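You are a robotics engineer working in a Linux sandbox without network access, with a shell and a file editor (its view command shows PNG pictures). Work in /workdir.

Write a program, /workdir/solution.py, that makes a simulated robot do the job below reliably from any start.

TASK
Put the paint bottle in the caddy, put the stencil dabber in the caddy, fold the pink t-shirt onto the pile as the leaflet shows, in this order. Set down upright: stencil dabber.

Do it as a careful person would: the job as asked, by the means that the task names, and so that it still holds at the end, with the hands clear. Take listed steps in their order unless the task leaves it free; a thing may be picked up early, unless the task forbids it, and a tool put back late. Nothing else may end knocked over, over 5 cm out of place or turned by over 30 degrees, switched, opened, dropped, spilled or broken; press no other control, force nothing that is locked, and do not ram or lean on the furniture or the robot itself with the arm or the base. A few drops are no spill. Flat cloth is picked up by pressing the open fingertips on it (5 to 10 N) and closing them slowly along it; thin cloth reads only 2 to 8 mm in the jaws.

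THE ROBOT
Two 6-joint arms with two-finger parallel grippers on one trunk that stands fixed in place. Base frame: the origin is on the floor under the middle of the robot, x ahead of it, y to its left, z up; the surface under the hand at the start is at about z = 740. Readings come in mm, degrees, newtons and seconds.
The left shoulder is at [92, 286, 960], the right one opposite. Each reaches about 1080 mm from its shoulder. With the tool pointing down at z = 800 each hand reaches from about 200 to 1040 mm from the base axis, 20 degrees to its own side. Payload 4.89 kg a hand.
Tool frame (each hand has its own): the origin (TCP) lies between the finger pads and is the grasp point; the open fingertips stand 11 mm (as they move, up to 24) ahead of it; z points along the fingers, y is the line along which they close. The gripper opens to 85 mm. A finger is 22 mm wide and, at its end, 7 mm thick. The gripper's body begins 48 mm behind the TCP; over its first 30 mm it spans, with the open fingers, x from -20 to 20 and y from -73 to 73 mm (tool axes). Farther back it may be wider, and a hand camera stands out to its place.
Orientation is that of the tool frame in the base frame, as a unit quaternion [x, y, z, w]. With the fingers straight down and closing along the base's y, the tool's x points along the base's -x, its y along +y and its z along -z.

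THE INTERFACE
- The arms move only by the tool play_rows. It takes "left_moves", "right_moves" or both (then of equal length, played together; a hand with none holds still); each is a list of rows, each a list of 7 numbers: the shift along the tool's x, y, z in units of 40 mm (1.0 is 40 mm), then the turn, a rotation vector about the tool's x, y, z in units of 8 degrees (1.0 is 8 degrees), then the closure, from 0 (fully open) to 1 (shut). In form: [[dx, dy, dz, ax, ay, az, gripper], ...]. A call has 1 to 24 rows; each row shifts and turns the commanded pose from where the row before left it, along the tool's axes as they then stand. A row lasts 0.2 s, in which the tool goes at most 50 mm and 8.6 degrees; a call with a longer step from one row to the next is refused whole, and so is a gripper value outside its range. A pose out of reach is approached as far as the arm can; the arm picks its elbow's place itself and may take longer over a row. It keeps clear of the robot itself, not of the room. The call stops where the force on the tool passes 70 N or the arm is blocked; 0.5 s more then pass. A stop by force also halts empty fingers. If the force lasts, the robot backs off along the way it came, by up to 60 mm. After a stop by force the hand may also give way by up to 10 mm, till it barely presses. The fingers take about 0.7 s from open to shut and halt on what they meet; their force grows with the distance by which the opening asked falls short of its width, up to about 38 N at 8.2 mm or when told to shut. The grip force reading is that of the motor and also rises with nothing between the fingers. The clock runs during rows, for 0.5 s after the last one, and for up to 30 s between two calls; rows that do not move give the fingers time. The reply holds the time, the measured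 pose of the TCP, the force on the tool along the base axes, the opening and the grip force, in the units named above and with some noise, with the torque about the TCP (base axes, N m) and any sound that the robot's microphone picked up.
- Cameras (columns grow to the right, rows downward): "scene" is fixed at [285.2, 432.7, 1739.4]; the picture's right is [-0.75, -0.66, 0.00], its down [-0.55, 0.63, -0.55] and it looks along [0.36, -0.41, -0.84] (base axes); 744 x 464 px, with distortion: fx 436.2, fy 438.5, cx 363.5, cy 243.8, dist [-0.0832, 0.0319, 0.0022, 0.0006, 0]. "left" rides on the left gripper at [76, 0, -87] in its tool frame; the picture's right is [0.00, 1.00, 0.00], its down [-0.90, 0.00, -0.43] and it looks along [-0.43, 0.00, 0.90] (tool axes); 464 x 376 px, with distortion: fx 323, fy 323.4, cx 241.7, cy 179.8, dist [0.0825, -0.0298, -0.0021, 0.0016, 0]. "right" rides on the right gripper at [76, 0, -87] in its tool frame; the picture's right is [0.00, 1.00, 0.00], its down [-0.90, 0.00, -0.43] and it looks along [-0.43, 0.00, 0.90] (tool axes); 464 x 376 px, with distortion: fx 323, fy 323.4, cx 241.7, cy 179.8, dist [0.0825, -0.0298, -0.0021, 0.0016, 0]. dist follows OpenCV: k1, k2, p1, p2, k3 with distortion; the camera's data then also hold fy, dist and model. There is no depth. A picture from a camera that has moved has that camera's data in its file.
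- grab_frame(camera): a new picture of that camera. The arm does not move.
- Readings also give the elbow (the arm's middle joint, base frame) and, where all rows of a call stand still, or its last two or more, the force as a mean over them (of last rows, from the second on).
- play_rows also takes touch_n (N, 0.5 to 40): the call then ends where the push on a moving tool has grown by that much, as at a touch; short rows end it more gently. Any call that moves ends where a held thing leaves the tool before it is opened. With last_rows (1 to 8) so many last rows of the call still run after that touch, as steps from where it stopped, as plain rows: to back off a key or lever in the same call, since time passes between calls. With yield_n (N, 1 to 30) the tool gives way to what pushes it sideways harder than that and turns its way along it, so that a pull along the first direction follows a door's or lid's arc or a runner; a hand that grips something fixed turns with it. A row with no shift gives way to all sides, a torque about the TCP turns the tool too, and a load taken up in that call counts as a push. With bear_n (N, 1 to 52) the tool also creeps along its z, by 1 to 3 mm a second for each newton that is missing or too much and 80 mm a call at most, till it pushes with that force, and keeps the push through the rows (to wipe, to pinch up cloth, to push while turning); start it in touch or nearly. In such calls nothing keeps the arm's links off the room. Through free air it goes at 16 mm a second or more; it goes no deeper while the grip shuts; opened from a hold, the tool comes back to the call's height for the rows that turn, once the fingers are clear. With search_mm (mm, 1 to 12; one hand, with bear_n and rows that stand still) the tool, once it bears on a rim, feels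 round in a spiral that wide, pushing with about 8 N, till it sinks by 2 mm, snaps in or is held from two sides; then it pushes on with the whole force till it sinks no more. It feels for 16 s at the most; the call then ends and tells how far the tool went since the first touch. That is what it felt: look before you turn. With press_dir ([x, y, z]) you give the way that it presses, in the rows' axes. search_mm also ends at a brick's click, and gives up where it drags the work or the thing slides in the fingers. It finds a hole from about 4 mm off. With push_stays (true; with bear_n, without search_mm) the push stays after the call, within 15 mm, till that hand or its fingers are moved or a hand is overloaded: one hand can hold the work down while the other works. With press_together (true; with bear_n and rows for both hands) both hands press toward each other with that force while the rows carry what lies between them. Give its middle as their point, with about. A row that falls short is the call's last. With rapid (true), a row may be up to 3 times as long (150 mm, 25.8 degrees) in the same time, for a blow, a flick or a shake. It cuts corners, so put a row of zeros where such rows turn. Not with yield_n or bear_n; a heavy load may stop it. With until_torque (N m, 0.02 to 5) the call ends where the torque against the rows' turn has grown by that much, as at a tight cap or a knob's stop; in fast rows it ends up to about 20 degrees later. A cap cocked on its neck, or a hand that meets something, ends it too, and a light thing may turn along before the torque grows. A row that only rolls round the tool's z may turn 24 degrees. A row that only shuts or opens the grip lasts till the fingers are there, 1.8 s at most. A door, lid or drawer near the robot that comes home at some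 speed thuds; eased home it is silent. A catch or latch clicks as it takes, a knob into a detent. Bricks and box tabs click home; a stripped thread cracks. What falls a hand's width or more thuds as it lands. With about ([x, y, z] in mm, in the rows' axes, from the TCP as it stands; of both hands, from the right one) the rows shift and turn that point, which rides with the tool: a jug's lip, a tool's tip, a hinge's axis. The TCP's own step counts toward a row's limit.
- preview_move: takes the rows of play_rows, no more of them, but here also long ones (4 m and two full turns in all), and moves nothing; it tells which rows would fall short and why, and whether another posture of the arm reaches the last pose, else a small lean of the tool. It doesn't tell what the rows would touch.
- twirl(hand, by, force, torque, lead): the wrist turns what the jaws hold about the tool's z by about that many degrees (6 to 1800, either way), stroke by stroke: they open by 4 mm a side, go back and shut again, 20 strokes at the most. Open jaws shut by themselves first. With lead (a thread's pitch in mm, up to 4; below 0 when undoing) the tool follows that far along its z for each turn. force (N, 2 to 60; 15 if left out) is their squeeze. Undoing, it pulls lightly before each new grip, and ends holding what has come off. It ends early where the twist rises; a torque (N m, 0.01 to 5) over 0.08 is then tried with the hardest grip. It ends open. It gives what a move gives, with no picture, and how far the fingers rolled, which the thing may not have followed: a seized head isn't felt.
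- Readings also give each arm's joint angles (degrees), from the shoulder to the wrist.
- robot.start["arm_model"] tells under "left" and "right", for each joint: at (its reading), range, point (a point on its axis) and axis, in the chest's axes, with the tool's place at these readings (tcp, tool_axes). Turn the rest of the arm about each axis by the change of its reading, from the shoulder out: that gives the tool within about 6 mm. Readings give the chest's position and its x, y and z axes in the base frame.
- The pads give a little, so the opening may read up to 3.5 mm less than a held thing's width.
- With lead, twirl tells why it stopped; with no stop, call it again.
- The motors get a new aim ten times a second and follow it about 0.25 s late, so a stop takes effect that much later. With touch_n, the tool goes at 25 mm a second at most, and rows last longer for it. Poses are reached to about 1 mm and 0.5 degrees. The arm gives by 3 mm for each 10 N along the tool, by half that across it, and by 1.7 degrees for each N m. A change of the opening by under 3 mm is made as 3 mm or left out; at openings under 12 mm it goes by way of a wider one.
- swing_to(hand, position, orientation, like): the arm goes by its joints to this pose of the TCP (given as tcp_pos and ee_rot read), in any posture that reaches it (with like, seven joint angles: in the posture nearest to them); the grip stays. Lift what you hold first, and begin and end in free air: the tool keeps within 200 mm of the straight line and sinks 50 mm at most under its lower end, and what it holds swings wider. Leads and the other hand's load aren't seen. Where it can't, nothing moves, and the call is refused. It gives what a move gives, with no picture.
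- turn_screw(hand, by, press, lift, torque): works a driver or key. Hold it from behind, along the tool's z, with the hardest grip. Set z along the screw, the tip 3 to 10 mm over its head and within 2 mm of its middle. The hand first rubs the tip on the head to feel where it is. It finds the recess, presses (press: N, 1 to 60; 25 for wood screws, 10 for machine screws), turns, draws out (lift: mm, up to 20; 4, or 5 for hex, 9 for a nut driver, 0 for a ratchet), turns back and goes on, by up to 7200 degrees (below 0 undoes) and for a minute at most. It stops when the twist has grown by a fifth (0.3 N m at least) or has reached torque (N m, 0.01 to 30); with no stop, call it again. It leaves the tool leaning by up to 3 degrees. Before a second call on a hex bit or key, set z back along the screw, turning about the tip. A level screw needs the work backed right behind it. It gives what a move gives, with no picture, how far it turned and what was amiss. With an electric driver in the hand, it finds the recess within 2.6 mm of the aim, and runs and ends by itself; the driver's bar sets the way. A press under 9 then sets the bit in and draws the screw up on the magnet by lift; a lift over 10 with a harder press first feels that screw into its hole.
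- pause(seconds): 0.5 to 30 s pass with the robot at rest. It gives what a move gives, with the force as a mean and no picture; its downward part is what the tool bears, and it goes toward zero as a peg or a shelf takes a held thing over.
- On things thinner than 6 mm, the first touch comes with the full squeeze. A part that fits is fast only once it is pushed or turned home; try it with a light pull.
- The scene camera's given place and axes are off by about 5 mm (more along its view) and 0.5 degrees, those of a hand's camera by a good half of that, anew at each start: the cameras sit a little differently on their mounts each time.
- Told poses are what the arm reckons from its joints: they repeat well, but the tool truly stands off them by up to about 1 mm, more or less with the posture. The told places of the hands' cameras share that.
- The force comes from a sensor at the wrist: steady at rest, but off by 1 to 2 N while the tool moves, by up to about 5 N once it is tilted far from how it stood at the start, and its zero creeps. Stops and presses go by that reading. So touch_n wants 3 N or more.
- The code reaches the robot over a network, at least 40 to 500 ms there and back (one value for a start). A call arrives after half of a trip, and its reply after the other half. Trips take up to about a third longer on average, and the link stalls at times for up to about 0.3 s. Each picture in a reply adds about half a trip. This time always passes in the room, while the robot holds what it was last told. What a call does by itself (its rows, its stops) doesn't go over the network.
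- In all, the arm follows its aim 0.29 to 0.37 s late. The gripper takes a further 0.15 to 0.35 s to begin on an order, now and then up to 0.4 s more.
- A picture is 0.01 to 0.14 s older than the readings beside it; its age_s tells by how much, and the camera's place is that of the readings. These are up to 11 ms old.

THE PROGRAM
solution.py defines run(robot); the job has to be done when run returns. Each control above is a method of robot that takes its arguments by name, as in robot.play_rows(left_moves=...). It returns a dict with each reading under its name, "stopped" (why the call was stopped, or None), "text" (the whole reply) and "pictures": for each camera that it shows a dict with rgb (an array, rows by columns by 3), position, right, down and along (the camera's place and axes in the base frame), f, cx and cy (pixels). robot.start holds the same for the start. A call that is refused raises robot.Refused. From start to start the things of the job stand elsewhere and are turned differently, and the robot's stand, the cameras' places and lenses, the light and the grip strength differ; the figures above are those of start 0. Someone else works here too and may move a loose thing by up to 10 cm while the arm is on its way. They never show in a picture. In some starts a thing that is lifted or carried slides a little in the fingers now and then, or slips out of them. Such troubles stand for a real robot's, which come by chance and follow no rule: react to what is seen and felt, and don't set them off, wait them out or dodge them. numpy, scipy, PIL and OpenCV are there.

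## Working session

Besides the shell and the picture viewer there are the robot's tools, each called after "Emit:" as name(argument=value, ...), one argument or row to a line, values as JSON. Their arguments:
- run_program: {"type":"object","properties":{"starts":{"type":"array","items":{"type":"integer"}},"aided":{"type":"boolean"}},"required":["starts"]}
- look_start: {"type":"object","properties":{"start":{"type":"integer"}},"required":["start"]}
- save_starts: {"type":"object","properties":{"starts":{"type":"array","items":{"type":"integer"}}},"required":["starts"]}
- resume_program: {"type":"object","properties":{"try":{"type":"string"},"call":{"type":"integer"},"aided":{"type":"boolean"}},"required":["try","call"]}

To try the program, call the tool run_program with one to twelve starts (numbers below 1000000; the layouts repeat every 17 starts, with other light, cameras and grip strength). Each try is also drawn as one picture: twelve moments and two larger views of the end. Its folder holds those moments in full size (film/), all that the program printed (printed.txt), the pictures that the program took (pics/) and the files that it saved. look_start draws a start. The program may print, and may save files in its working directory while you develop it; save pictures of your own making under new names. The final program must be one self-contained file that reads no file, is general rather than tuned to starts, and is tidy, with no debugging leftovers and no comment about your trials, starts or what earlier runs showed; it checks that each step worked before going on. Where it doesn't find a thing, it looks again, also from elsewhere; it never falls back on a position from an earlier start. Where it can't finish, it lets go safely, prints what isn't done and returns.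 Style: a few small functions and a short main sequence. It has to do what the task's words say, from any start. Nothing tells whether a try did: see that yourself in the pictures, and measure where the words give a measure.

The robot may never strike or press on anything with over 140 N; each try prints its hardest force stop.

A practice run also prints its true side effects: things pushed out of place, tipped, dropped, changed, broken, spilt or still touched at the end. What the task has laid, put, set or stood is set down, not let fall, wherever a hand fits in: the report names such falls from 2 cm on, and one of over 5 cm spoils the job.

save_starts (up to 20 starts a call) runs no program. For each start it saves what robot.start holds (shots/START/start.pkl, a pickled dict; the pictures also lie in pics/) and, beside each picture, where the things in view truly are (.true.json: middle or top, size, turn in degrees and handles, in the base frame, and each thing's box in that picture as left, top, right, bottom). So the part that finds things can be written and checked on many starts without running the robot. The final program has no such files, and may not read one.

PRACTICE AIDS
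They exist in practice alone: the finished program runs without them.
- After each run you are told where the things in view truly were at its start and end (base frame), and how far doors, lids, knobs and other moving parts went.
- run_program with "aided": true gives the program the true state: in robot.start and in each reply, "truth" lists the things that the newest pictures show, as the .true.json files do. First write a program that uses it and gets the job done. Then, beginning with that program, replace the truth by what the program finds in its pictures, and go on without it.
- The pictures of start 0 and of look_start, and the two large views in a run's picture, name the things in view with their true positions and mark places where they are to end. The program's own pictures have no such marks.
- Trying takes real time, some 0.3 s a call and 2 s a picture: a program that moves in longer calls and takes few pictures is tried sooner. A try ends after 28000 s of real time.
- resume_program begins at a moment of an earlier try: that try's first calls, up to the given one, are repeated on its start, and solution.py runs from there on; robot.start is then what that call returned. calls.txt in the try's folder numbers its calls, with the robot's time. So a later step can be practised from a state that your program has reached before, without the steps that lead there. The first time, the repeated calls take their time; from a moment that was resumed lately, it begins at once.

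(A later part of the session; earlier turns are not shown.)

View /tmp/a.png

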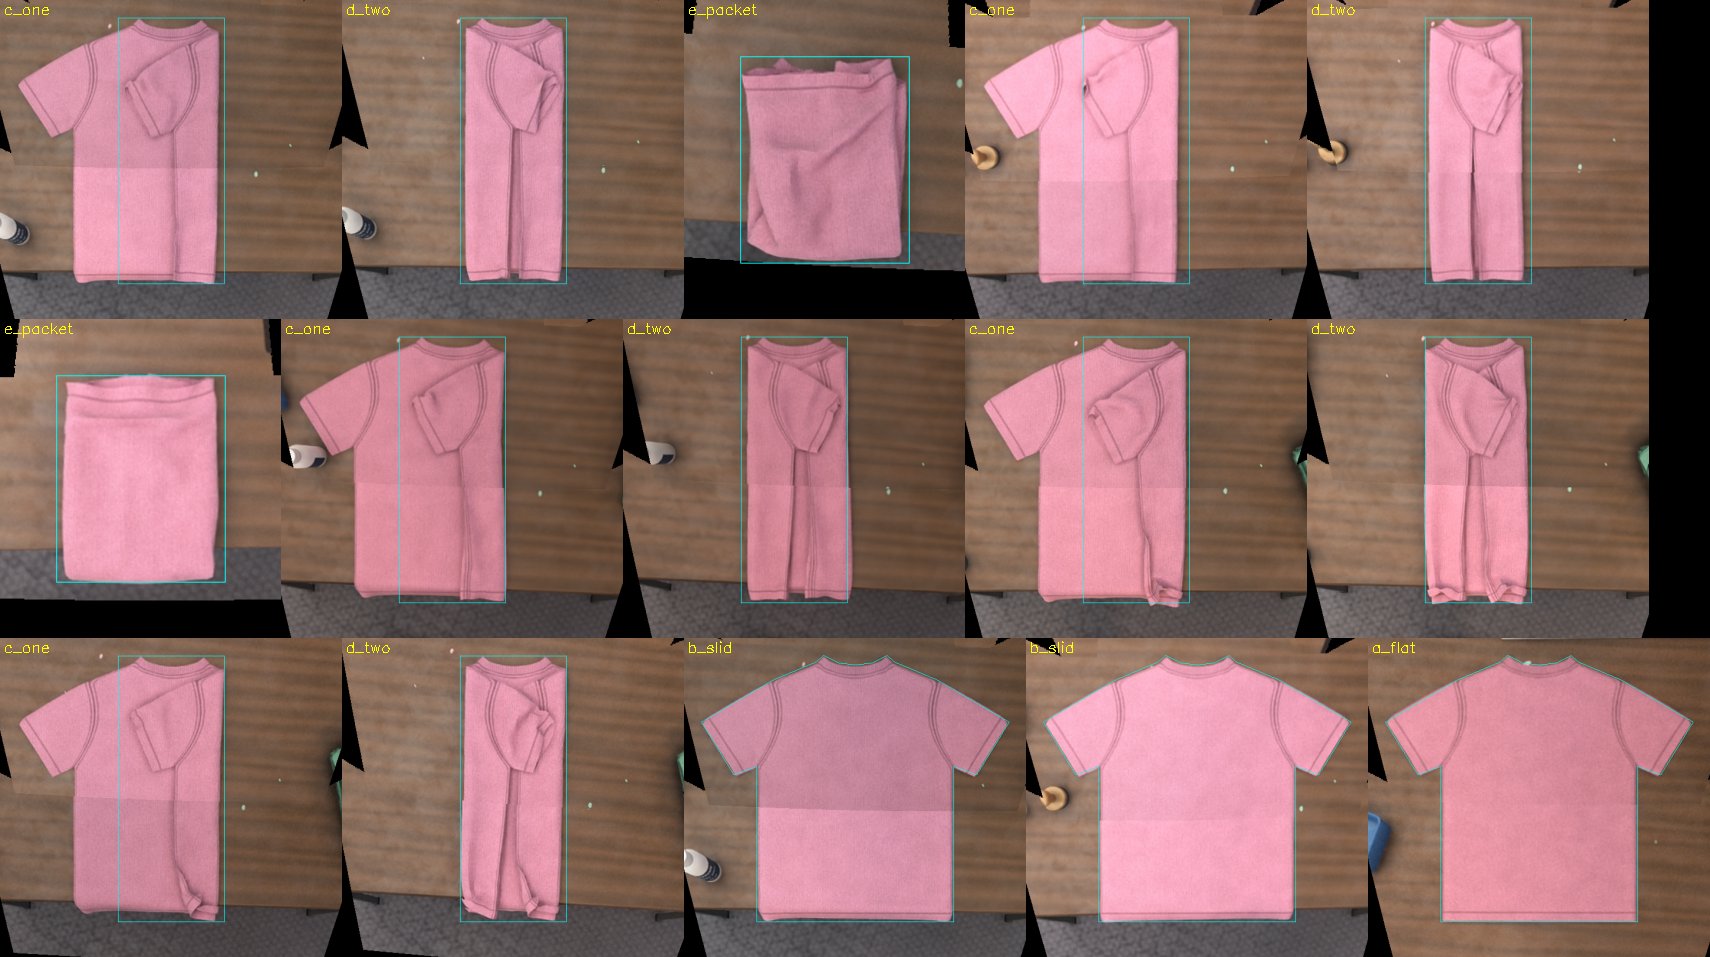

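```bash
cd /workdir; ls dev runs | head -100
```

```text
dev:
base.py
cam.py
e1.py
e2.py
e3.py
e4.py
mk.py
mont.py
vis.py

runs:
002_start0
003_start1
003_start6
003_start9
005_start103
005_start120
005_start137
005_start154
005_start171
005_start18
005_start188
005_start205
005_start35
005_start52
005_start69
005_start86
006_start0
006_start1
006_start2
006_start6
006_start8
006_start9
```

```bash
cd /workdir/dev; cat base.py vis.py e4.py mk.py
```

```text
import time, pickle
import numpy as np, cv2
from scipy.spatial.transform import Rotation as Rot

HANDS = ("left", "right")
UP = np.array([0., 0., 1.])

def unit(v):
    v = np.asarray(v, float)
    return v / np.linalg.norm(v)

def turn(axis, deg):
    return Rot.from_rotvec(unit(axis) * np.radians(deg)).as_matrix()

DOWN = np.diag([-1., 1., -1.])

def tool(yaw=0., lean=0., toward=0.):
    """fingers down, turned by yaw; tips leaning by lean toward the heading"""
    a = np.radians(toward)
    return turn([np.sin(a), -np.cos(a), 0], lean) @ turn(UP, yaw) @ DOWN

def closure(gap):
    return float(np.clip(1 - gap / 85., 0, 1))

class Rig:
    def __init__(self, robot):
        self.robot = robot
        self.grip = {h: 0. for h in HANDS}
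        for h in HANDS:
            g = robot.start[h + "_finger_gap"]
            self.grip[h] = 1. if g < 12 else closure(g)
        self.last = robot.start
        self.t0 = time.time()
    def pose(self, h):
        return np.array(self.last[h + "_tcp_pos"], float), Rot.from_quat(self.last[h + "_ee_rot"]).as_matrix()
    def rows(self, h, path):
        p, R = self.pose(h)
        out = []
        for q, Q, g in path:
            out.append([*(R.T @ (q - p) / 40), *(np.degrees(Rot.from_matrix(R.T @ Q).as_rotvec()) / 8), g])
            p, R = q, Q
        return [[float(x) for x in r] for r in out]
    def play(self, paths, **opt):
        n = max(len(p) for p in paths.values())
        paths = {h: p + [p[-1]] * (n - len(p)) for h, p in paths.items()}
        k = -(-n // 24); size = -(-n // k)
        for i in range(0, n, size):
            part = {h: p[i:i + size] for h, p in paths.items()}
            self.last = self.robot.play_rows(**{h + "_moves": self.rows(h, p) for h, p in part.items()}, **opt)
            for h in part:
                self.grip[h] = part[h][-1][2]
            if self.last["stopped"]:
                break
        return self.last
    def go(self, goals, step=40., dstep=7., **opt):
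        """goals: hand -> list of (p, R, grip or None) waypoints; equal counts"""
        goals = {h: (g if isinstance(g, list) else [g]) for h, g in goals.items()}
        cur = {h: (*self.pose(h), self.grip[h]) for h in goals}
        paths = {h: [] for h in goals}
        for k in range(max(len(g) for g in goals.values())):
            nxt = {}
            n = 1
            for h, g in goals.items():
                w = g[min(k, len(g) - 1)]
                p = cur[h][0] if w[0] is None else np.array(w[0], float)
                R = cur[h][1] if len(w) < 2 or w[1] is None else w[1]
                c = cur[h][2] if len(w) < 3 or w[2] is None else w[2]
                nxt[h] = (p, R, c)
                ang = np.degrees(Rot.from_matrix(cur[h][1].T @ R).magnitude())
                n = max(n, int(np.ceil(np.linalg.norm(p - cur[h][0]) / step)), int(np.ceil(ang / dstep)))
            for h in goals:
                (p0, R0, c0), (p1, R1, c1) = cur[h], nxt[h]
                w = Rot.from_matrix(R0.T @ R1).as_rotvec()
                for t in np.arange(1, n + 1) / n:
                    paths[h].append((p0 + t * (p1 - p0), R0 @ Rot.from_rotvec(t * w).as_matrix(), c0 + t * (c1 - c0)))
            cur = nxt
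        return self.play(paths, **opt)
    def log(self, tag=""):
        r = self.last
        s = f"[{tag}] t={r['clock']:.1f} real={time.time()-self.t0:.0f}" + (" STOP " + r['stopped'][:90] if r['stopped'] else "")
        for h in HANDS:
            s += f" | {h[0]} {np.round(r[h+'_tcp_pos']).astype(int).tolist()} Fz={r[h+'_contact_force'][2]} gap={r[h+'_finger_gap']} gf={r[h+'_finger_force']}"
        print(s, flush=True)
    def snap(self, cam):
        return self.robot.grab_frame(camera=cam)["pictures"][cam]

def truth(r, name):
    return next(t for t in r["truth"] if t["name"] == name and "centre" in t)

TABLE = 740.
BASE = {"left": np.array([60., 420., 960.]), "right": np.array([60., -420., 960.])}

def stretch(h, p, R):
    """shoulder-to-wrist distance (817 is straight)"""
    w = p - 242 * R[:, 2] - BASE[h]
    a = np.arctan2(w[1], w[0]) + np.arcsin(127 / np.hypot(w[0], w[1])) * (1 if h == "left" else -1)
    n = np.array([-np.sin(a), np.cos(a), 0])
    v = w - 100 * unit(np.cross(R[:, 2], n))
    return np.linalg.norm(v - n * (v @ n))

def tcp_for(tip, R, ahead=24.):
    """TCP that puts the lowest edge of the fingertips at tip"""
    low = -np.sign(R[2, 0]) * 11 * min(1, abs(R[2, 0]) / .1)
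    return np.asarray(tip, float) - ahead * R[:, 2] - low * R[:, 0]

class Frame:
    def __init__(self, o, yaw):
        self.o, self.yaw = np.array([o[0], o[1], TABLE]), yaw
        self.R = turn(UP, yaw)
    def __call__(self, u, v, z=0.):
        return self.o + self.R @ [u, v, z]

def true_frame(r):
    C = np.array(truth(r, "pink t-shirt")["own_corners"])[:, :2]
    v = C[1] - C[0]
    return Frame((C[0] + C[1]) / 2, np.degrees(np.arctan2(-v[0], v[1])))

def report(g, F, tag):
    t = [t for t in g.last.get("truth", []) if t["name"] == "pink t-shirt"]
    if t:
        t = t[0]
        print(tag, "own", [np.round(F.R.T @ (np.array(c) - F.o)).tolist() for c in t["own_corners"] + [t["neck"]]], "top", t["top_z"], "open", t["lies_open"], flush=True)

from scipy.optimize import least_squares

def project(pic, points):
    d = np.asarray(points, float) - pic["position"]
    z = np.maximum(d @ pic["along"], 1.)
    x, y = np.clip(d @ pic["right"] / z, -1.5, 1.5), np.clip(d @ pic["down"] / z, -1.5, 1.5)
    k1, k2, p1, p2, k3 = pic["dist"]
    r2 = x * x + y * y
    g = 1 + k1 * r2 + k2 * r2 ** 2 + k3 * r2 ** 3
    return np.stack([pic["f"] * (x * g + 2 * p1 * x * y + p2 * (r2 + 2 * x * x)) + pic["cx"],
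                     pic["fy"] * (y * g + p1 * (r2 + 2 * y * y) + 2 * p2 * x * y) + pic["cy"]], -1)

def on_plane(pic, pixels, z):
    K = np.array([[pic["f"], 0, pic["cx"]], [0, pic["fy"], pic["cy"]], [0, 0, 1]])
    n = cv2.undistortPoints(np.asarray(pixels, float).reshape(-1, 1, 2), K, np.asarray(pic["dist"], float))[:, 0]
    d = n[:, :1] * pic["right"] + n[:, 1:] * pic["down"] + pic["along"]
    return pic["position"] + d * ((z - pic["position"][2]) / np.minimum(d[:, 2:], -1e-3))

def hidden(pic, p, R, gap):
    """pixels behind the hand's own fingers, or on the picture's rim"""
    out = np.ones(pic["rgb"].shape[:2], np.uint8)
    out[3:-3, 3:-3] = 0
    tip = 26 - 12 * (gap / 85) ** 2.5
    for s in (-1, 1):
        pts = [(x, s * y, z) for x in (-14, 14) for y, z in
               [(gap / 2 - 3, tip), (gap / 2 + 11, tip), (gap / 2 + 24, tip - 30), (gap / 2 - 3, -45)]]
        pts += [(x, s * y, z) for x in (-20, 20) for y, z in [(gap / 2 + 30, tip - 45), (75, -55), (gap / 2, -55)]]
        cv2.fillConvexPoly(out, cv2.convexHull(project(pic, p + np.array(pts) @ R.T).astype(np.int32)), 1)
    return out > 0

def colours(pic):
    rgb = cv2.GaussianBlur(pic["rgb"].astype(np.float32), (0, 0), .8) + 1
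    a, b = np.log(rgb[..., 0] / rgb[..., 1]), np.log(rgb[..., 2] / rgb[..., 1])
    return {"pink": (a + b > .26) & (b > -.06) & (a > .17) & (rgb[..., 0] > 70),
            "green": (a < -.08) & (b < a * .1 - .02),
            "blue": (b - a > .3) & (b > .1),
            "wood": (a - b > .25) & (a > .1) & (b < -.06),
            "floor": (np.abs(a - b) < .25) & (a + b < .26) & (a > -.08)}

def largest(mask, clean=3):
    m = cv2.morphologyEx(mask.astype(np.uint8), cv2.MORPH_OPEN, np.ones((clean, clean), np.uint8))
    n, lab, st, _ = cv2.connectedComponentsWithStats(m)
    return lab == 1 + np.argmax(st[1:, 4]) if n > 1 else m > 0

def outline(pic, colour, z):
    m = largest(colours(pic)[colour] & ~pic["hidden"])
    cs, _ = cv2.findContours(m.astype(np.uint8), cv2.RETR_EXTERNAL, cv2.CHAIN_APPROX_NONE)
    if not cs:
        return np.zeros((0, 3))
    c = np.vstack(cs)[:, 0]
    near = cv2.dilate(pic["hidden"].astype(np.uint8), np.ones((7, 7), np.uint8)) > 0
    c = c[~near[c[:, 1], c[:, 0]]]
    return on_plane(pic, c, z) if len(c) else np.zeros((0, 3))

HALF = np.array([(0, 167), (263, 167), (249, 206), (338, 261), (409, 140), (440, 66), (451, 54), (438, 28), (435, 0)], float)
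SHIRT = np.vstack([HALF, HALF[-2::-1] * [1, -1]])

def distance(q, poly):
    a, d = poly, np.roll(poly, -1, 0) - poly
    t = np.clip(((q[:, None] - a) * d).sum(-1) / (d * d).sum(-1), 0, 1)
    return np.linalg.norm(q[:, None] - a - t[..., None] * d, axis=-1).min(1)

def local(F, pts):
    return ((pts - F.o) @ F.R)[:, :2]

def fit_frame(pts, poly, guess, scales=(30, 8, 2)):
    x = [guess.o[0], guess.o[1], guess.yaw]
    for s in scales:
        x = least_squares(lambda x: distance(local(Frame(x[:2], x[2]), pts[::2]), poly), x, loss="cauchy", f_scale=s, x_scale=[1, 1, .2]).x
    F = Frame(x[:2], x[2])
    return F, np.mean(distance(local(F, pts), poly) < 5)

def table_edge(pics, y):
    """frame on the table's near edge, at y"""
    pts = []
    for pic in pics:
        c = colours(pic)
        wood = cv2.morphologyEx((c["wood"] & ~pic["hidden"]).astype(np.uint8), cv2.MORPH_OPEN, np.ones((3, 3), np.uint8))
        floor = cv2.morphologyEx((c["floor"] & ~pic["hidden"]).astype(np.uint8), cv2.MORPH_OPEN, np.ones((9, 9), np.uint8))
        rim = (wood > cv2.erode(wood, np.ones((3, 3), np.uint8))) & (cv2.dilate(floor, np.ones((7, 7), np.uint8)) > 0)
        pts.append(on_plane(pic, np.argwhere(rim)[:, ::-1], TABLE))
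    pts = np.vstack(pts)
    best = (0, 0, 0)
    for yaw in np.arange(-10, 10.1, .25):
        u = pts[:, 0] + (pts[:, 1] - y) * np.tan(np.radians(yaw))
        n, e = np.histogram(u, np.arange(250, 700, 2.))
        n = n[1:] + n[:-1]
        best = max(best, (n.max(), e[n.argmax() + 1], yaw))
    u = pts[:, 0] + (pts[:, 1] - y) * np.tan(np.radians(best[2]))
    k = np.abs(u - best[1]) < 4
    slope, x = np.polyfit(pts[k, 1] - y, pts[k, 0], 1)
    return Frame((x, y), -np.degrees(np.arctan(slope)))

CAM_AT, CAM_TILT = np.array([76., 0, -87]), 25.5

def view_pose(eye, yaw=0., tilt=0.):
    """tool pose with the camera at eye, looking forward of straight down by tilt"""
    R = tool(yaw, tilt - CAM_TILT, yaw)
    return np.asarray(eye, float) - R @ CAM_AT, R

def shot(g, h):
    r = g.robot.grab_frame(camera=h)
    pic = {k: np.asarray(v) if k in ("position", "right", "down", "along") else v for k, v in r["pictures"][h].items()}
    if "truth" in r:
        g.last["truth"] = r["truth"]
    if h != "scene":
        pic["hidden"] = hidden(pic, *g.pose(h), g.last[h + "_finger_gap"])
    return pic

def keep(name, pics, F, z=745., box=(-60, 480, -290, 290), marks=()):
    """dev: save a top view"""
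    us, vs = np.arange(box[1], box[0], -1.), np.arange(box[3], box[2], -1.)
    U, V = np.meshgrid(us, vs, indexing="ij")
    P = F.o + np.dstack([U, V, np.full_like(U, z - TABLE)]) @ F.R.T
    out = np.zeros(U.shape + (3,), np.uint8); best = np.full(U.shape, 1e9)
    for pic in pics:
        uv = project(pic, P).astype(np.float32)
        ok = cv2.remap((~pic["hidden"]).astype(np.uint8), uv[..., 0], uv[..., 1], 0) > 0
        d = np.where(ok, np.linalg.norm(P - pic["position"], axis=-1), 1e9)
        im = cv2.remap(pic["rgb"], uv[..., 0], uv[..., 1], cv2.INTER_CUBIC)
        out[d < best] = im[d < best]; best = np.minimum(best, d)
    for poly in marks:
        cv2.polylines(out, [np.array([(box[3] - v, box[1] - u) for u, v in poly]).round().astype(np.int32)], True, (0, 255, 255), 1)
    cv2.imwrite(name + ".png", out[..., ::-1])
PARK = (np.array([400, 330, 1050.]), tool(0), 0.)

def see_shirt(g, guess, name, first=False):
    pics = []
    for u in (60, 330):
        eye = guess(u - 90, 0, 440)
        g.go({"right": (*view_pose(eye, 0, 22), 0.), "left": PARK}, step=48, dstep=8.4)
        pics.append(shot(g, "right"))
    pts = np.vstack([outline(p, "pink", 743) for p in pics])
    F, good = fit_frame(pts, SHIRT, guess, (30, 8, 2) if first else (6, 2))
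    keep(name, pics, F, marks=[[(0, 90), (450, 90), (450, -90), (0, -90)]] if not first else [SHIRT])
    print(name, "frame", F.o.round(1), round(F.yaw, 2), "good", round(good, 2)); report(g, F, name)
    return F, pics, local(F, pts)

def slide(g, F, E, overhang, u, push):
    d = (F.o - E.o) @ E.R[:, 0] + overhang
    T = Frame(F.o - d * E.R[:, 0], E.yaw + np.clip(F.yaw - E.yaw, -1, 1))
    print("slide", d, T.yaw - F.yaw)
    way = {}
    for h, s in (("left", 1), ("right", -1)):
        R = tool(F.yaw); uu = max(u, overhang + 22)
        way[h] = [(tcp_for(F(uu, s * 159, z), R), R, 1.) for z in (120, 10, 2 - push)] + [(tcp_for(T(uu, s * 159, z), R), R, 1.) for z in (2 - push, 12, 100)]
    g.go({h: w[:2] for h, w in way.items()}, step=48)
    g.go({h: w[2:3] for h, w in way.items()}, step=7); g.log("slide press")
    g.go({h: w[3:] for h, w in way.items()}, step=12); g.log("slid")
    return T

def reaching(h, tip, yaw, limit=800):
    radial = np.degrees(np.arctan2(*(tip - BASE[h])[1::-1]))
    for lean in range(0, 45, 3):
        d = np.clip(radial - yaw, -lean, lean) * .8
        R = tool(yaw + d, lean, yaw + d)
        if stretch(h, tcp_for(tip, R), R) < limit: break
    return lean, d

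def side_fold(g, F, s, creases, G=30, e=3, hem_u=40):
    spots = {"left": (hem_u, 167.), "right": (337., 260.)}
    way, paths = {}, {}
    n = 14
    for (h, (u, v)), crease in zip(spots.items(), creases):
        v0 = v + e - G / 2
        lean, dy = reaching(h, F(u, s * v0), F.yaw)
        print(h, "lean", lean, dy)
        R = tool(F.yaw + dy, lean, F.yaw + dy)
        way[h] = [(tcp_for(F(u, s * v0, z), R), R, closure(G)) for z in (110, 10, -1.5)]
        L = v0 - crease
        end = 4 if h == "left" else 9
        paths[h] = []
        for t in np.arange(1, n + 1) / n:
            k = (1 - np.cos(np.pi * t)) / 2
            z = 0.72 * L * np.sin(np.pi * k) ** .9 + end * k
            a = F.yaw + dy * (1 - k * (1 if h == "left" else 2))
            R = tool(a, lean, a)
            paths[h].append((tcp_for(F(u, s * (v0 - (2 * L - SHORT[h]) * k), 2 + z), R), R, 1.))
    g.go({h: w[:2] for h, w in way.items()}, step=48)
    g.go({h: w[2:] for h, w in way.items()}, step=7); g.log("press")
    g.last = g.robot.play_rows(**{h + "_moves": [[0]*6 + [1.]] for h in HANDS})
    g.grip = {h: 1. for h in HANDS}; g.log("pinch")
    g.play(paths); g.log("end"); shot(g, "left"); shot(g, "right")
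    goals = {}
    for h in HANDS:
        p, R, _ = paths[h][-1]
        q = p - s * F.R[:, 1] * SWEEP + [0, 0, 4]
        goals[h] = [(p, R, closure(26)), (q, R, None), (q + [0, 0, 30], R, None), (q + [0, 0, 110], R, None)]
    g.go(goals, step=40); g.log("free")

SHORT = {"left": 10, "right": 14}
SWEEP = 0

def edge_tool(F, side, pitch, splay):
    return F.R @ turn([0, 1, 0], pitch) @ turn(UP, -side * splay) @ tool(-side * 90, 90, 0)

def take_edge(g, F, spots, pitch, splay, over, z=3.):
    """spots: hand -> (u of the table's edge, v)"""
    way = {}
    for h, (u, v) in spots.items():
        R = edge_tool(F, 1 if h == "left" else -1, pitch, splay)
        P = F(u - 4, v, z) - 24 * R[:, 2]
        back = F.R[:, 0] * -over * (1 - np.cos(np.radians(pitch))) * .7
        way[h] = [(P - 45 * R[:, 2] + [0, 0, 90], R, closure(70)), (P - 45 * R[:, 2] - 12 * F.R[:, 0], R, None), (P + 5 * R[:, 2], R, None),
                  (P + back / 2 + [0, 0, 2], R, closure(30)), (P + back + [0, 0, 4], R, 1.), (None,)]
    g.go({h: w[:1] for h, w in way.items()}, step=48, dstep=8.4)
    g.go({h: w[1:3] for h, w in way.items()}, step=30); g.log("at edge")
    for h in spots: shot(g, h)
    g.go({h: w[3:] for h, w in way.items()}, step=3); g.log("edge grip")
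    for h in spots: shot(g, h)

def smooth(points, n):
    from scipy.interpolate import PchipInterpolator
    points = np.array(points, float)
    s = np.r_[0, np.cumsum(np.linalg.norm(np.diff(points[:, :2], axis=0), axis=1))]
    t = np.arange(1, n + 1) / n
    return PchipInterpolator(s, points)((t - np.sin(2 * np.pi * t) / (2 * np.pi) * .7) * s[-1])

def hem_up(g, F, E, mid, pitch):
    ue = (E.o - F.o) @ E.R[:, 0]
    splay = 14
    vs = {"left": mid + 58, "right": mid - 58}
    take_edge(g, F, {h: (ue, v) for h, v in vs.items()}, pitch, splay, ue)
    def path(points, n):
        out = {}
        for h, v in vs.items():
            out[h] = []
            for u, z, p in smooth(points, n):
                R = edge_tool(F, 1 if h == "left" else -1, p, splay)
                out[h].append((F(ue + u, v, z) - 24 * R[:, 2], R, 1.))
        return out
    g.play(path([(-10, 7, pitch), (-70, 90, 60), (-105, 245, 75)], 12)); g.log("pulled")
    shot(g, "scene"); report(g, F, "pulled")
    g.play(path([(-105, 245, 75), (0, 205, 85), (90, 135, 90), (135, 80, 90)], 12)); g.log("over collar")
    pics = [shot(g, h) for h in HANDS]; shot(g, "scene"); report(g, F, "over collar")
    neck = (np.array(truth(g.last, "pink t-shirt")["neck"]) - F.o) @ F.R[:, 0] - ue
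    print("neck from edge", neck)
    end = neck - 12
    g.play(path([(135, 80, 90), ((135 + end) / 2 + 8, 50, 92), (end, 19, 95)], 6)); g.log("on collar")
    pics = [shot(g, h) for h in HANDS]
    g.go({h: [(None, None, closure(40)), (g.pose(h)[0] + [8, 0, 25],), (g.pose(h)[0] + [8, 0, 110],)] for h in HANDS}, step=30); g.log("free")
    return Frame(F(ue + neck - 435, 0), F.yaw)

def see_packet(g, F, name, z=752, colour="pink"):
    g.go({"right": (*view_pose(F(-10, 0, 400), 0, 14), 0.), "left": PARK}, step=48, dstep=8.4)
    pic = shot(g, "right")
    q = local(F, outline(pic, colour, z))
    (cu, cv), (a, b), ang = cv2.minAreaRect(q.astype(np.float32))
    if ang > 45: a, b, ang = b, a, ang - 90
    P = Frame(F(cu, cv), F.yaw + ang)
    print(name, "centre", P.o.round(1), "yaw", round(P.yaw, 1), "size", round(a), round(b)); report(g, P, name)
    keep(name, [pic], P, z, (-170, 170, -150, 150), [[(-110, 90), (110, 90), (110, -90), (-110, -90)]])
    return P, a, b

def run(robot):
    g = Rig(robot)
    no = start_no(robot)
    global SWEEP
    u, push, SWEEP, pitch = {9: (45, 3.5, 0, 50), 1: (45, 3.5, 20, 50), 6: (45, 3.5, 0, 45), 0: (45, 2.5, 20, 55), 8: (45, 3.5, 20, 40), 2: (45, 3.5, 0, 50)}[no]
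    F, pics, q = see_shirt(g, true_frame(robot.start), "a_flat", True)
    E = table_edge(pics, F.o[1]); print("edge", E.o, E.yaw)
    F = slide(g, F, E, 24, u, push)
    F, pics, q = see_shirt(g, F, "b_slid", True)
    side_fold(g, F, -1, (90, 90))
    F, pics, q = see_shirt(g, F, "c_one")
    c = [-np.median(q[(abs(q[:, 0] - u) < 30) & (q[:, 1] < 0), 1]) for u in (60, 340)]; print("crease", c)
    side_fold(g, F, 1, (90, 90))
    F, pics, q = see_shirt(g, F, "d_two")
    c = np.array([[np.median(q[(abs(q[:, 0] - u) < 30) & (s * q[:, 1] > 0), 1]) for u in (60, 200, 340)] for s in (1, -1)]); print("creases", c.round(1).tolist())
    F = hem_up(g, F, E, c[:, 0].mean(), pitch)
    P, a, b = see_packet(g, Frame(F(335, 0), F.yaw), "e_packet")
    print("overhang", (E.o - P(-a / 2, 0)) @ E.R[:, 0])
    shot(g, "scene")
import sys, glob, pickle
keys={}
for f in glob.glob('/workdir/shots/*/start.pkl'):
    d=pickle.load(open(f,'rb')); keys[tuple(int(round(x)) for x in d['left_tcp_pos'])]=int(f.split('/')[-2])
s="".join(open('/workdir/dev/'+n).read()+"\n" for n in sys.argv[1:])
s+=f"\nKEYS={keys}\ndef start_no(robot):\n    p=np.array(robot.start['left_tcp_pos'])\n    return KEYS[min(KEYS,key=lambda k:np.linalg.norm(p-k))]\n"
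s+="_log=[]\ndef print(*a,**k):\n    open('log.txt','a').write(' '.join(str(x) for x in a)+'\\n')\n"
open('/workdir/solution.py','w').write(s)
compile(s,'solution.py','exec')
```

```bash
cd /workdir; ls runs/006_start8 runs/006_start8/pics runs/006_start9; cat runs/006_start9/log.txt; cat runs/006_start8/log.txt; cat runs/006_start8/calls.txt | cut -c1-150 | head -80
```

```text
runs/006_start8:
a_flat.png
b_slid.png
c_one.png
calls.txt
d_two.png
e_packet.png
film
film.png
log.txt
pics
printed.txt
solution.py

runs/006_start8/pics:
000_left.json
000_left.png
000_right.json
000_right.png
000_scene.json
000_scene.png
002_right.json
002_right.png
004_right.json
004_right.png
011_right.json
011_right.png
013_right.json
013_right.png
020_left.json
020_left.png
021_right.json
021_right.png
025_right.json
025_right.png
028_right.json
028_right.png
034_left.json
034_left.png
035_right.json
035_right.png
039_right.json
039_right.png
042_right.json
042_right.png
046_left.json
046_left.png
047_right.json
047_right.png
049_left.json
049_left.png
050_right.json
050_right.png
053_scene.json
053_scene.png
055_left.json
055_left.png
056_right.json
056_right.png
057_scene.json
057_scene.png
059_left.json
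059_left.png
060_right.json
060_right.png
064_right.json
064_right.png
065_scene.json
065_scene.png

runs/006_start9:
a_flat.png
b_slid.png
c_one.png
calls.txt
d_two.png
film
film.png
log.txt
pics
printed.txt
solution.py
a_flat frame [ 401.5 -125.6  740. ] 0.57 good 0.98
a_flat own [[5.0, -164.0, 2.0], [3.0, 169.0, 2.0], [349.0, 256.0, 2.0], [351.0, -249.0, 3.0], [439.0, 4.0, 2.0]] top 748.0 open 1.0
edge [ 396.11348921 -125.57182142  740.        ] -0.5845518786661532
slide 29.34834147011675 -0.1498915257981066
[slide press] t=10.2 real=14 | l [446, 34, 766] Fz=9.7 gap=0.0 gf=20.3 | r [449, -284, 765] Fz=4.4 gap=0.0 gf=21.6
[slid] t=13.8 real=35 | l [417, 33, 861] Fz=0.2 gap=0.0 gf=20.9 | r [419, -283, 862] Fz=-0.1 gap=0.0 gf=21.6
b_slid frame [ 374.  -125.1  740. ] 0.35 good 0.87
b_slid own [[9.0, -163.0, -10.0], [11.0, 164.0, -16.0], [350.0, 256.0, 2.0], [351.0, -249.0, 3.0], [438.0, 4.0, 2.0]] top 747.0 open 1.0
left lean 0 0.0
right lean 0 0.0
[press] t=25.4 real=49 | l [416, -280, 766] Fz=7.1 gap=30.4 gf=0.6 | r [713, -371, 765] Fz=6.3 gap=30.1 gf=0.2
[pinch] t=27.1 real=61 | l [416, -280, 767] Fz=8.5 gap=2.0 gf=26.7 | r [713, -371, 766] Fz=7.9 gap=2.0 gf=26.5
[end] t=30.9 real=86 | l [414, -161, 768] Fz=7.0 gap=2.0 gf=26.5 | r [711, -70, 770] Fz=1.9 gap=2.0 gf=26.2
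[free] t=33.8 real=107 | l [414, -159, 881] Fz=0.4 gap=25.9 gf=0.0 | r [711, -69, 889] Fz=-0.1 gap=25.9 gf=0.1
c_one frame [ 369.5 -146.6  740. ] 1.84 good 0.48
c_one own [[11.0, -23.0, 2.0], [19.0, 166.0, -23.0], [351.0, 256.0, 2.0], [352.0, 63.0, 13.0], [437.0, 3.0, 2.0]] top 760.0 open 0.77
crease [np.float64(92.89009773467302), np.float64(87.76768662963121)]
left lean 0 0.0
right lean 0 0.0
[press] t=44.7 real=124 | l [404, 9, 766] Fz=7.2 gap=30.8 gf=0.5 | r [699, 112, 765] Fz=4.5 gap=29.5 gf=0.0
[pinch] t=50.7 real=176 | l [405, 8, 766] Fz=9.4 gap=4.0 gf=26.6 | r [699, 112, 766] Fz=6.0 gap=3.2 gf=5.2
[end] t=54.5 real=215 | l [408, -109, 769] Fz=7.5 gap=3.6 gf=27.0 | r [708, -189, 772] Fz=1.8 gap=3.2 gf=4.5
[free] t=57.3 real=234 | l [408, -110, 880] Fz=0.0 gap=25.6 gf=0.0 | r [707, -190, 888] Fz=0.4 gap=25.9 gf=0.0
d_two frame [ 365.4 -136.7  740. ] 2.15 good 0.23
d_two own [[14.0, -28.0, 0.0], [7.0, 15.0, 9.0], [348.0, -70.0, 19.0], [351.0, 57.0, 14.0], [438.0, 3.0, 2.0]] top 763.0 open 0.5
creases [[80.2, 79.1, 79.2], [-99.1, -95.2, -92.3]]
[at edge] t=68.7 real=242 | l [347, -48, 877] Fz=1.2 gap=71.3 gf=0.2 | r [389, -210, 908] Fz=0.0 gap=70.4 gf=0.2
a_flat frame [ 619.3 -100.5  740. ] -3.56 good 1.0
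a_flat own [[-1.0, -171.0, 2.0], [1.0, 162.0, 2.0], [348.0, 246.0, 3.0], [344.0, -259.0, 3.0], [434.0, -7.0, 2.0]] top 748.0 open 1.0
edge [ 552.81924718 -100.51885831  740.        ] 0.3816116777304032
slide 90.45070885291383 2.9460335803559374
[slide press] t=8.7 real=13 | l [675, 55, 766] Fz=6.0 gap=0.0 gf=17.7 | r [656, -262, 766] Fz=5.7 gap=0.0 gf=18.1
[slid] t=13.2 real=39 | l [577, 57, 862] Fz=-0.4 gap=0.0 gf=18.2 | r [574, -260, 862] Fz=-0.8 gap=0.0 gf=18.1
b_slid frame [ 533.  -100.1  740. ] -1.11 good 0.99
b_slid own [[5.0, -170.0, -13.0], [1.0, 161.0, -5.0], [346.0, 247.0, 3.0], [344.0, -258.0, 2.0], [432.0, -7.0, 2.0]] top 747.0 open 1.0
left lean 0 0.0
right lean 0 0.0
[press] t=23.4 real=51 | l [569, -256, 766] Fz=6.0 gap=30.0 gf=0.2 | r [866, -354, 765] Fz=4.8 gap=30.4 gf=0.0
[pinch] t=29.1 real=86 | l [570, -256, 766] Fz=7.3 gap=4.0 gf=21.8 | r [866, -354, 766] Fz=7.2 gap=4.0 gf=5.8
[end] t=32.6 real=120 | l [573, -136, 770] Fz=5.7 gap=4.0 gf=21.6 | r [870, -53, 771] Fz=0.9 gap=4.0 gf=5.9
[free] t=35.6 real=151 | l [572, -116, 880] Fz=0.2 gap=26.0 gf=0.0 | r [871, -33, 888] Fz=-0.6 gap=26.0 gf=0.2
c_one frame [ 529.  -114.2  740. ] -0.88 good 0.65
c_one own [[2.0, 2.0, 12.0], [4.0, 161.0, -7.0], [346.0, 248.0, 2.0], [344.0, 80.0, 14.0], [432.0, -5.0, 2.0]] top 760.0 open 0.73
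crease [np.float64(70.22974189807336), np.float64(72.1751778307249)]
left lean 0 0.0
right lean 21 16.8
[press] t=45.6 real=169 | l [572, 40, 766] Fz=6.4 gap=30.8 gf=1.7 | r [872, 130, 767] Fz=3.9 gap=30.4 gf=0.2
[pinch] t=47.1 real=179 | l [572, 39, 766] Fz=8.5 gap=4.0 gf=22.1 | r [872, 129, 768] Fz=5.5 gap=2.4 gf=22.1
[end] t=50.6 real=223 | l [570, -79, 768] Fz=8.8 gap=4.0 gf=21.6 | r [866, -174, 774] Fz=-0.3 gap=2.0 gf=22.1
[free] t=52.7 real=234 | l [569, -100, 881] Fz=-0.2 gap=26.0 gf=0.0 | r [866, -194, 890] Fz=-1.3 gap=26.0 gf=0.1
d_two frame [ 523.5 -106.9  740. ] -0.21 good 0.19
d_two own [[5.0, -8.0, 9.0], [6.0, 4.0, 13.0], [348.0, -72.0, 19.0], [346.0, 61.0, 16.0], [435.0, -6.0, 2.0]] top 765.0 open 0.45
creases [[82.4, 84.7, 84.0], [-77.9, -75.2, -75.8]]
[at edge] t=64.5 real=243 | l [536, -42, 755] Fz=0.6 gap=70.4 gf=0.1 | r [534, -167, 755] Fz=-2.3 gap=70.4 gf=0.0
[edge grip] t=67.4 real=255 | l [527, -41, 762] Fz=0.5 gap=4.4 gf=5.3 | r [527, -168, 762] Fz=-2.3 gap=7.6 gf=3.4
[pulled] t=70.8 real=275 | l [441, -42, 1008] Fz=-0.8 gap=4.0 gf=4.0 | r [441, -169, 1007] Fz=-1.0 gap=4.8 gf=21.9
pulled own [[-69.0, -6.0, 266.0], [-73.0, 6.0, 268.0], [97.0, -75.0, 20.0], [96.0, 58.0, 15.0], [183.0, -7.0, 2.0]] top 1008.0 open 0.29
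[over collar] t=74.1 real=294 | l [688, -42, 842] Fz=0.8 gap=4.0 gf=4.3 | r [688, -168, 843] Fz=0.2 gap=4.8 gf=21.9
over collar own [[183.0, -6.0, 94.0], [188.0, 14.0, 89.0], [96.0, -75.0, 21.0], [94.0, 59.0, 15.0], [183.0, -8.0, 2.0]] top 841.0 open 0.21
neck from edge 153.16997965289605
[on collar] t=76.6 real=310 | l [696, -41, 782] Fz=0.8 gap=4.0 gf=4.7 | r [696, -170, 783] Fz=1.9 gap=4.8 gf=21.9
[free] t=79.2 real=325 | l [705, -41, 892] Fz=-0.1 gap=40.0 gf=0.1 | r [704, -169, 892] Fz=-0.2 gap=39.6 gf=0.0
e_packet centre [ 628.1 -105.6  740. ] yaw -0.2 size 226 169
e_packet own [[111.0, -14.0, 2.0], [110.0, 12.0, 2.0], [-10.0, -76.0, 16.0], [-10.0, 58.0, 15.0], [76.0, -9.0, 1.0]] top 778.0 open 0.23
overhang 37.86105410997087
1 1.9 s play_rows
2 2.0 s grab_frame
3 3.7 s play_rows
4 3.8 s grab_frame
5 7.5 s play_rows
6 8.7 s play_rows
7 13.2 s play_rows
8 15.5 s play_rows
9 15.6 s grab_frame
10 17.7 s play_rows
11 17.9 s grab_frame
12 22.2 s play_rows
13 23.4 s play_rows
14 29.1 s play_rows
15 32.6 s play_rows
16 32.7 s grab_frame
17 32.9 s grab_frame
18 35.6 s play_rows
19 38.7 s play_rows
20 38.8 s grab_frame
21 41.0 s play_rows
22 41.1 s grab_frame
23 44.4 s play_rows
24 45.6 s play_rows
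25 47.1 s play_rows
26 50.6 s play_rows
27 50.8 s grab_frame
28 50.9 s grab_frame
29 52.7 s play_rows
30 55.7 s play_rows
31 55.8 s grab_frame
32 58.0 s play_rows
33 58.1 s grab_frame
34 62.5 s play_rows
35 64.5 s play_rows
36 64.6 s grab_frame
37 64.7 s grab_frame
38 67.4 s play_rows
39 67.5 s grab_frame
40 67.6 s grab_frame
41 70.8 s play_rows
42 71.0 s grab_frame
43 74.1 s play_rows
44 74.2 s grab_frame
45 74.4 s grab_frame
46 74.6 s grab_frame
47 76.6 s play_rows
48 76.7 s grab_frame
49 76.8 s grab_frame
50 79.2 s play_rows
51 82.3 s play_rows
52 82.4 s grab_frame
53 82.6 s grab_frame
```

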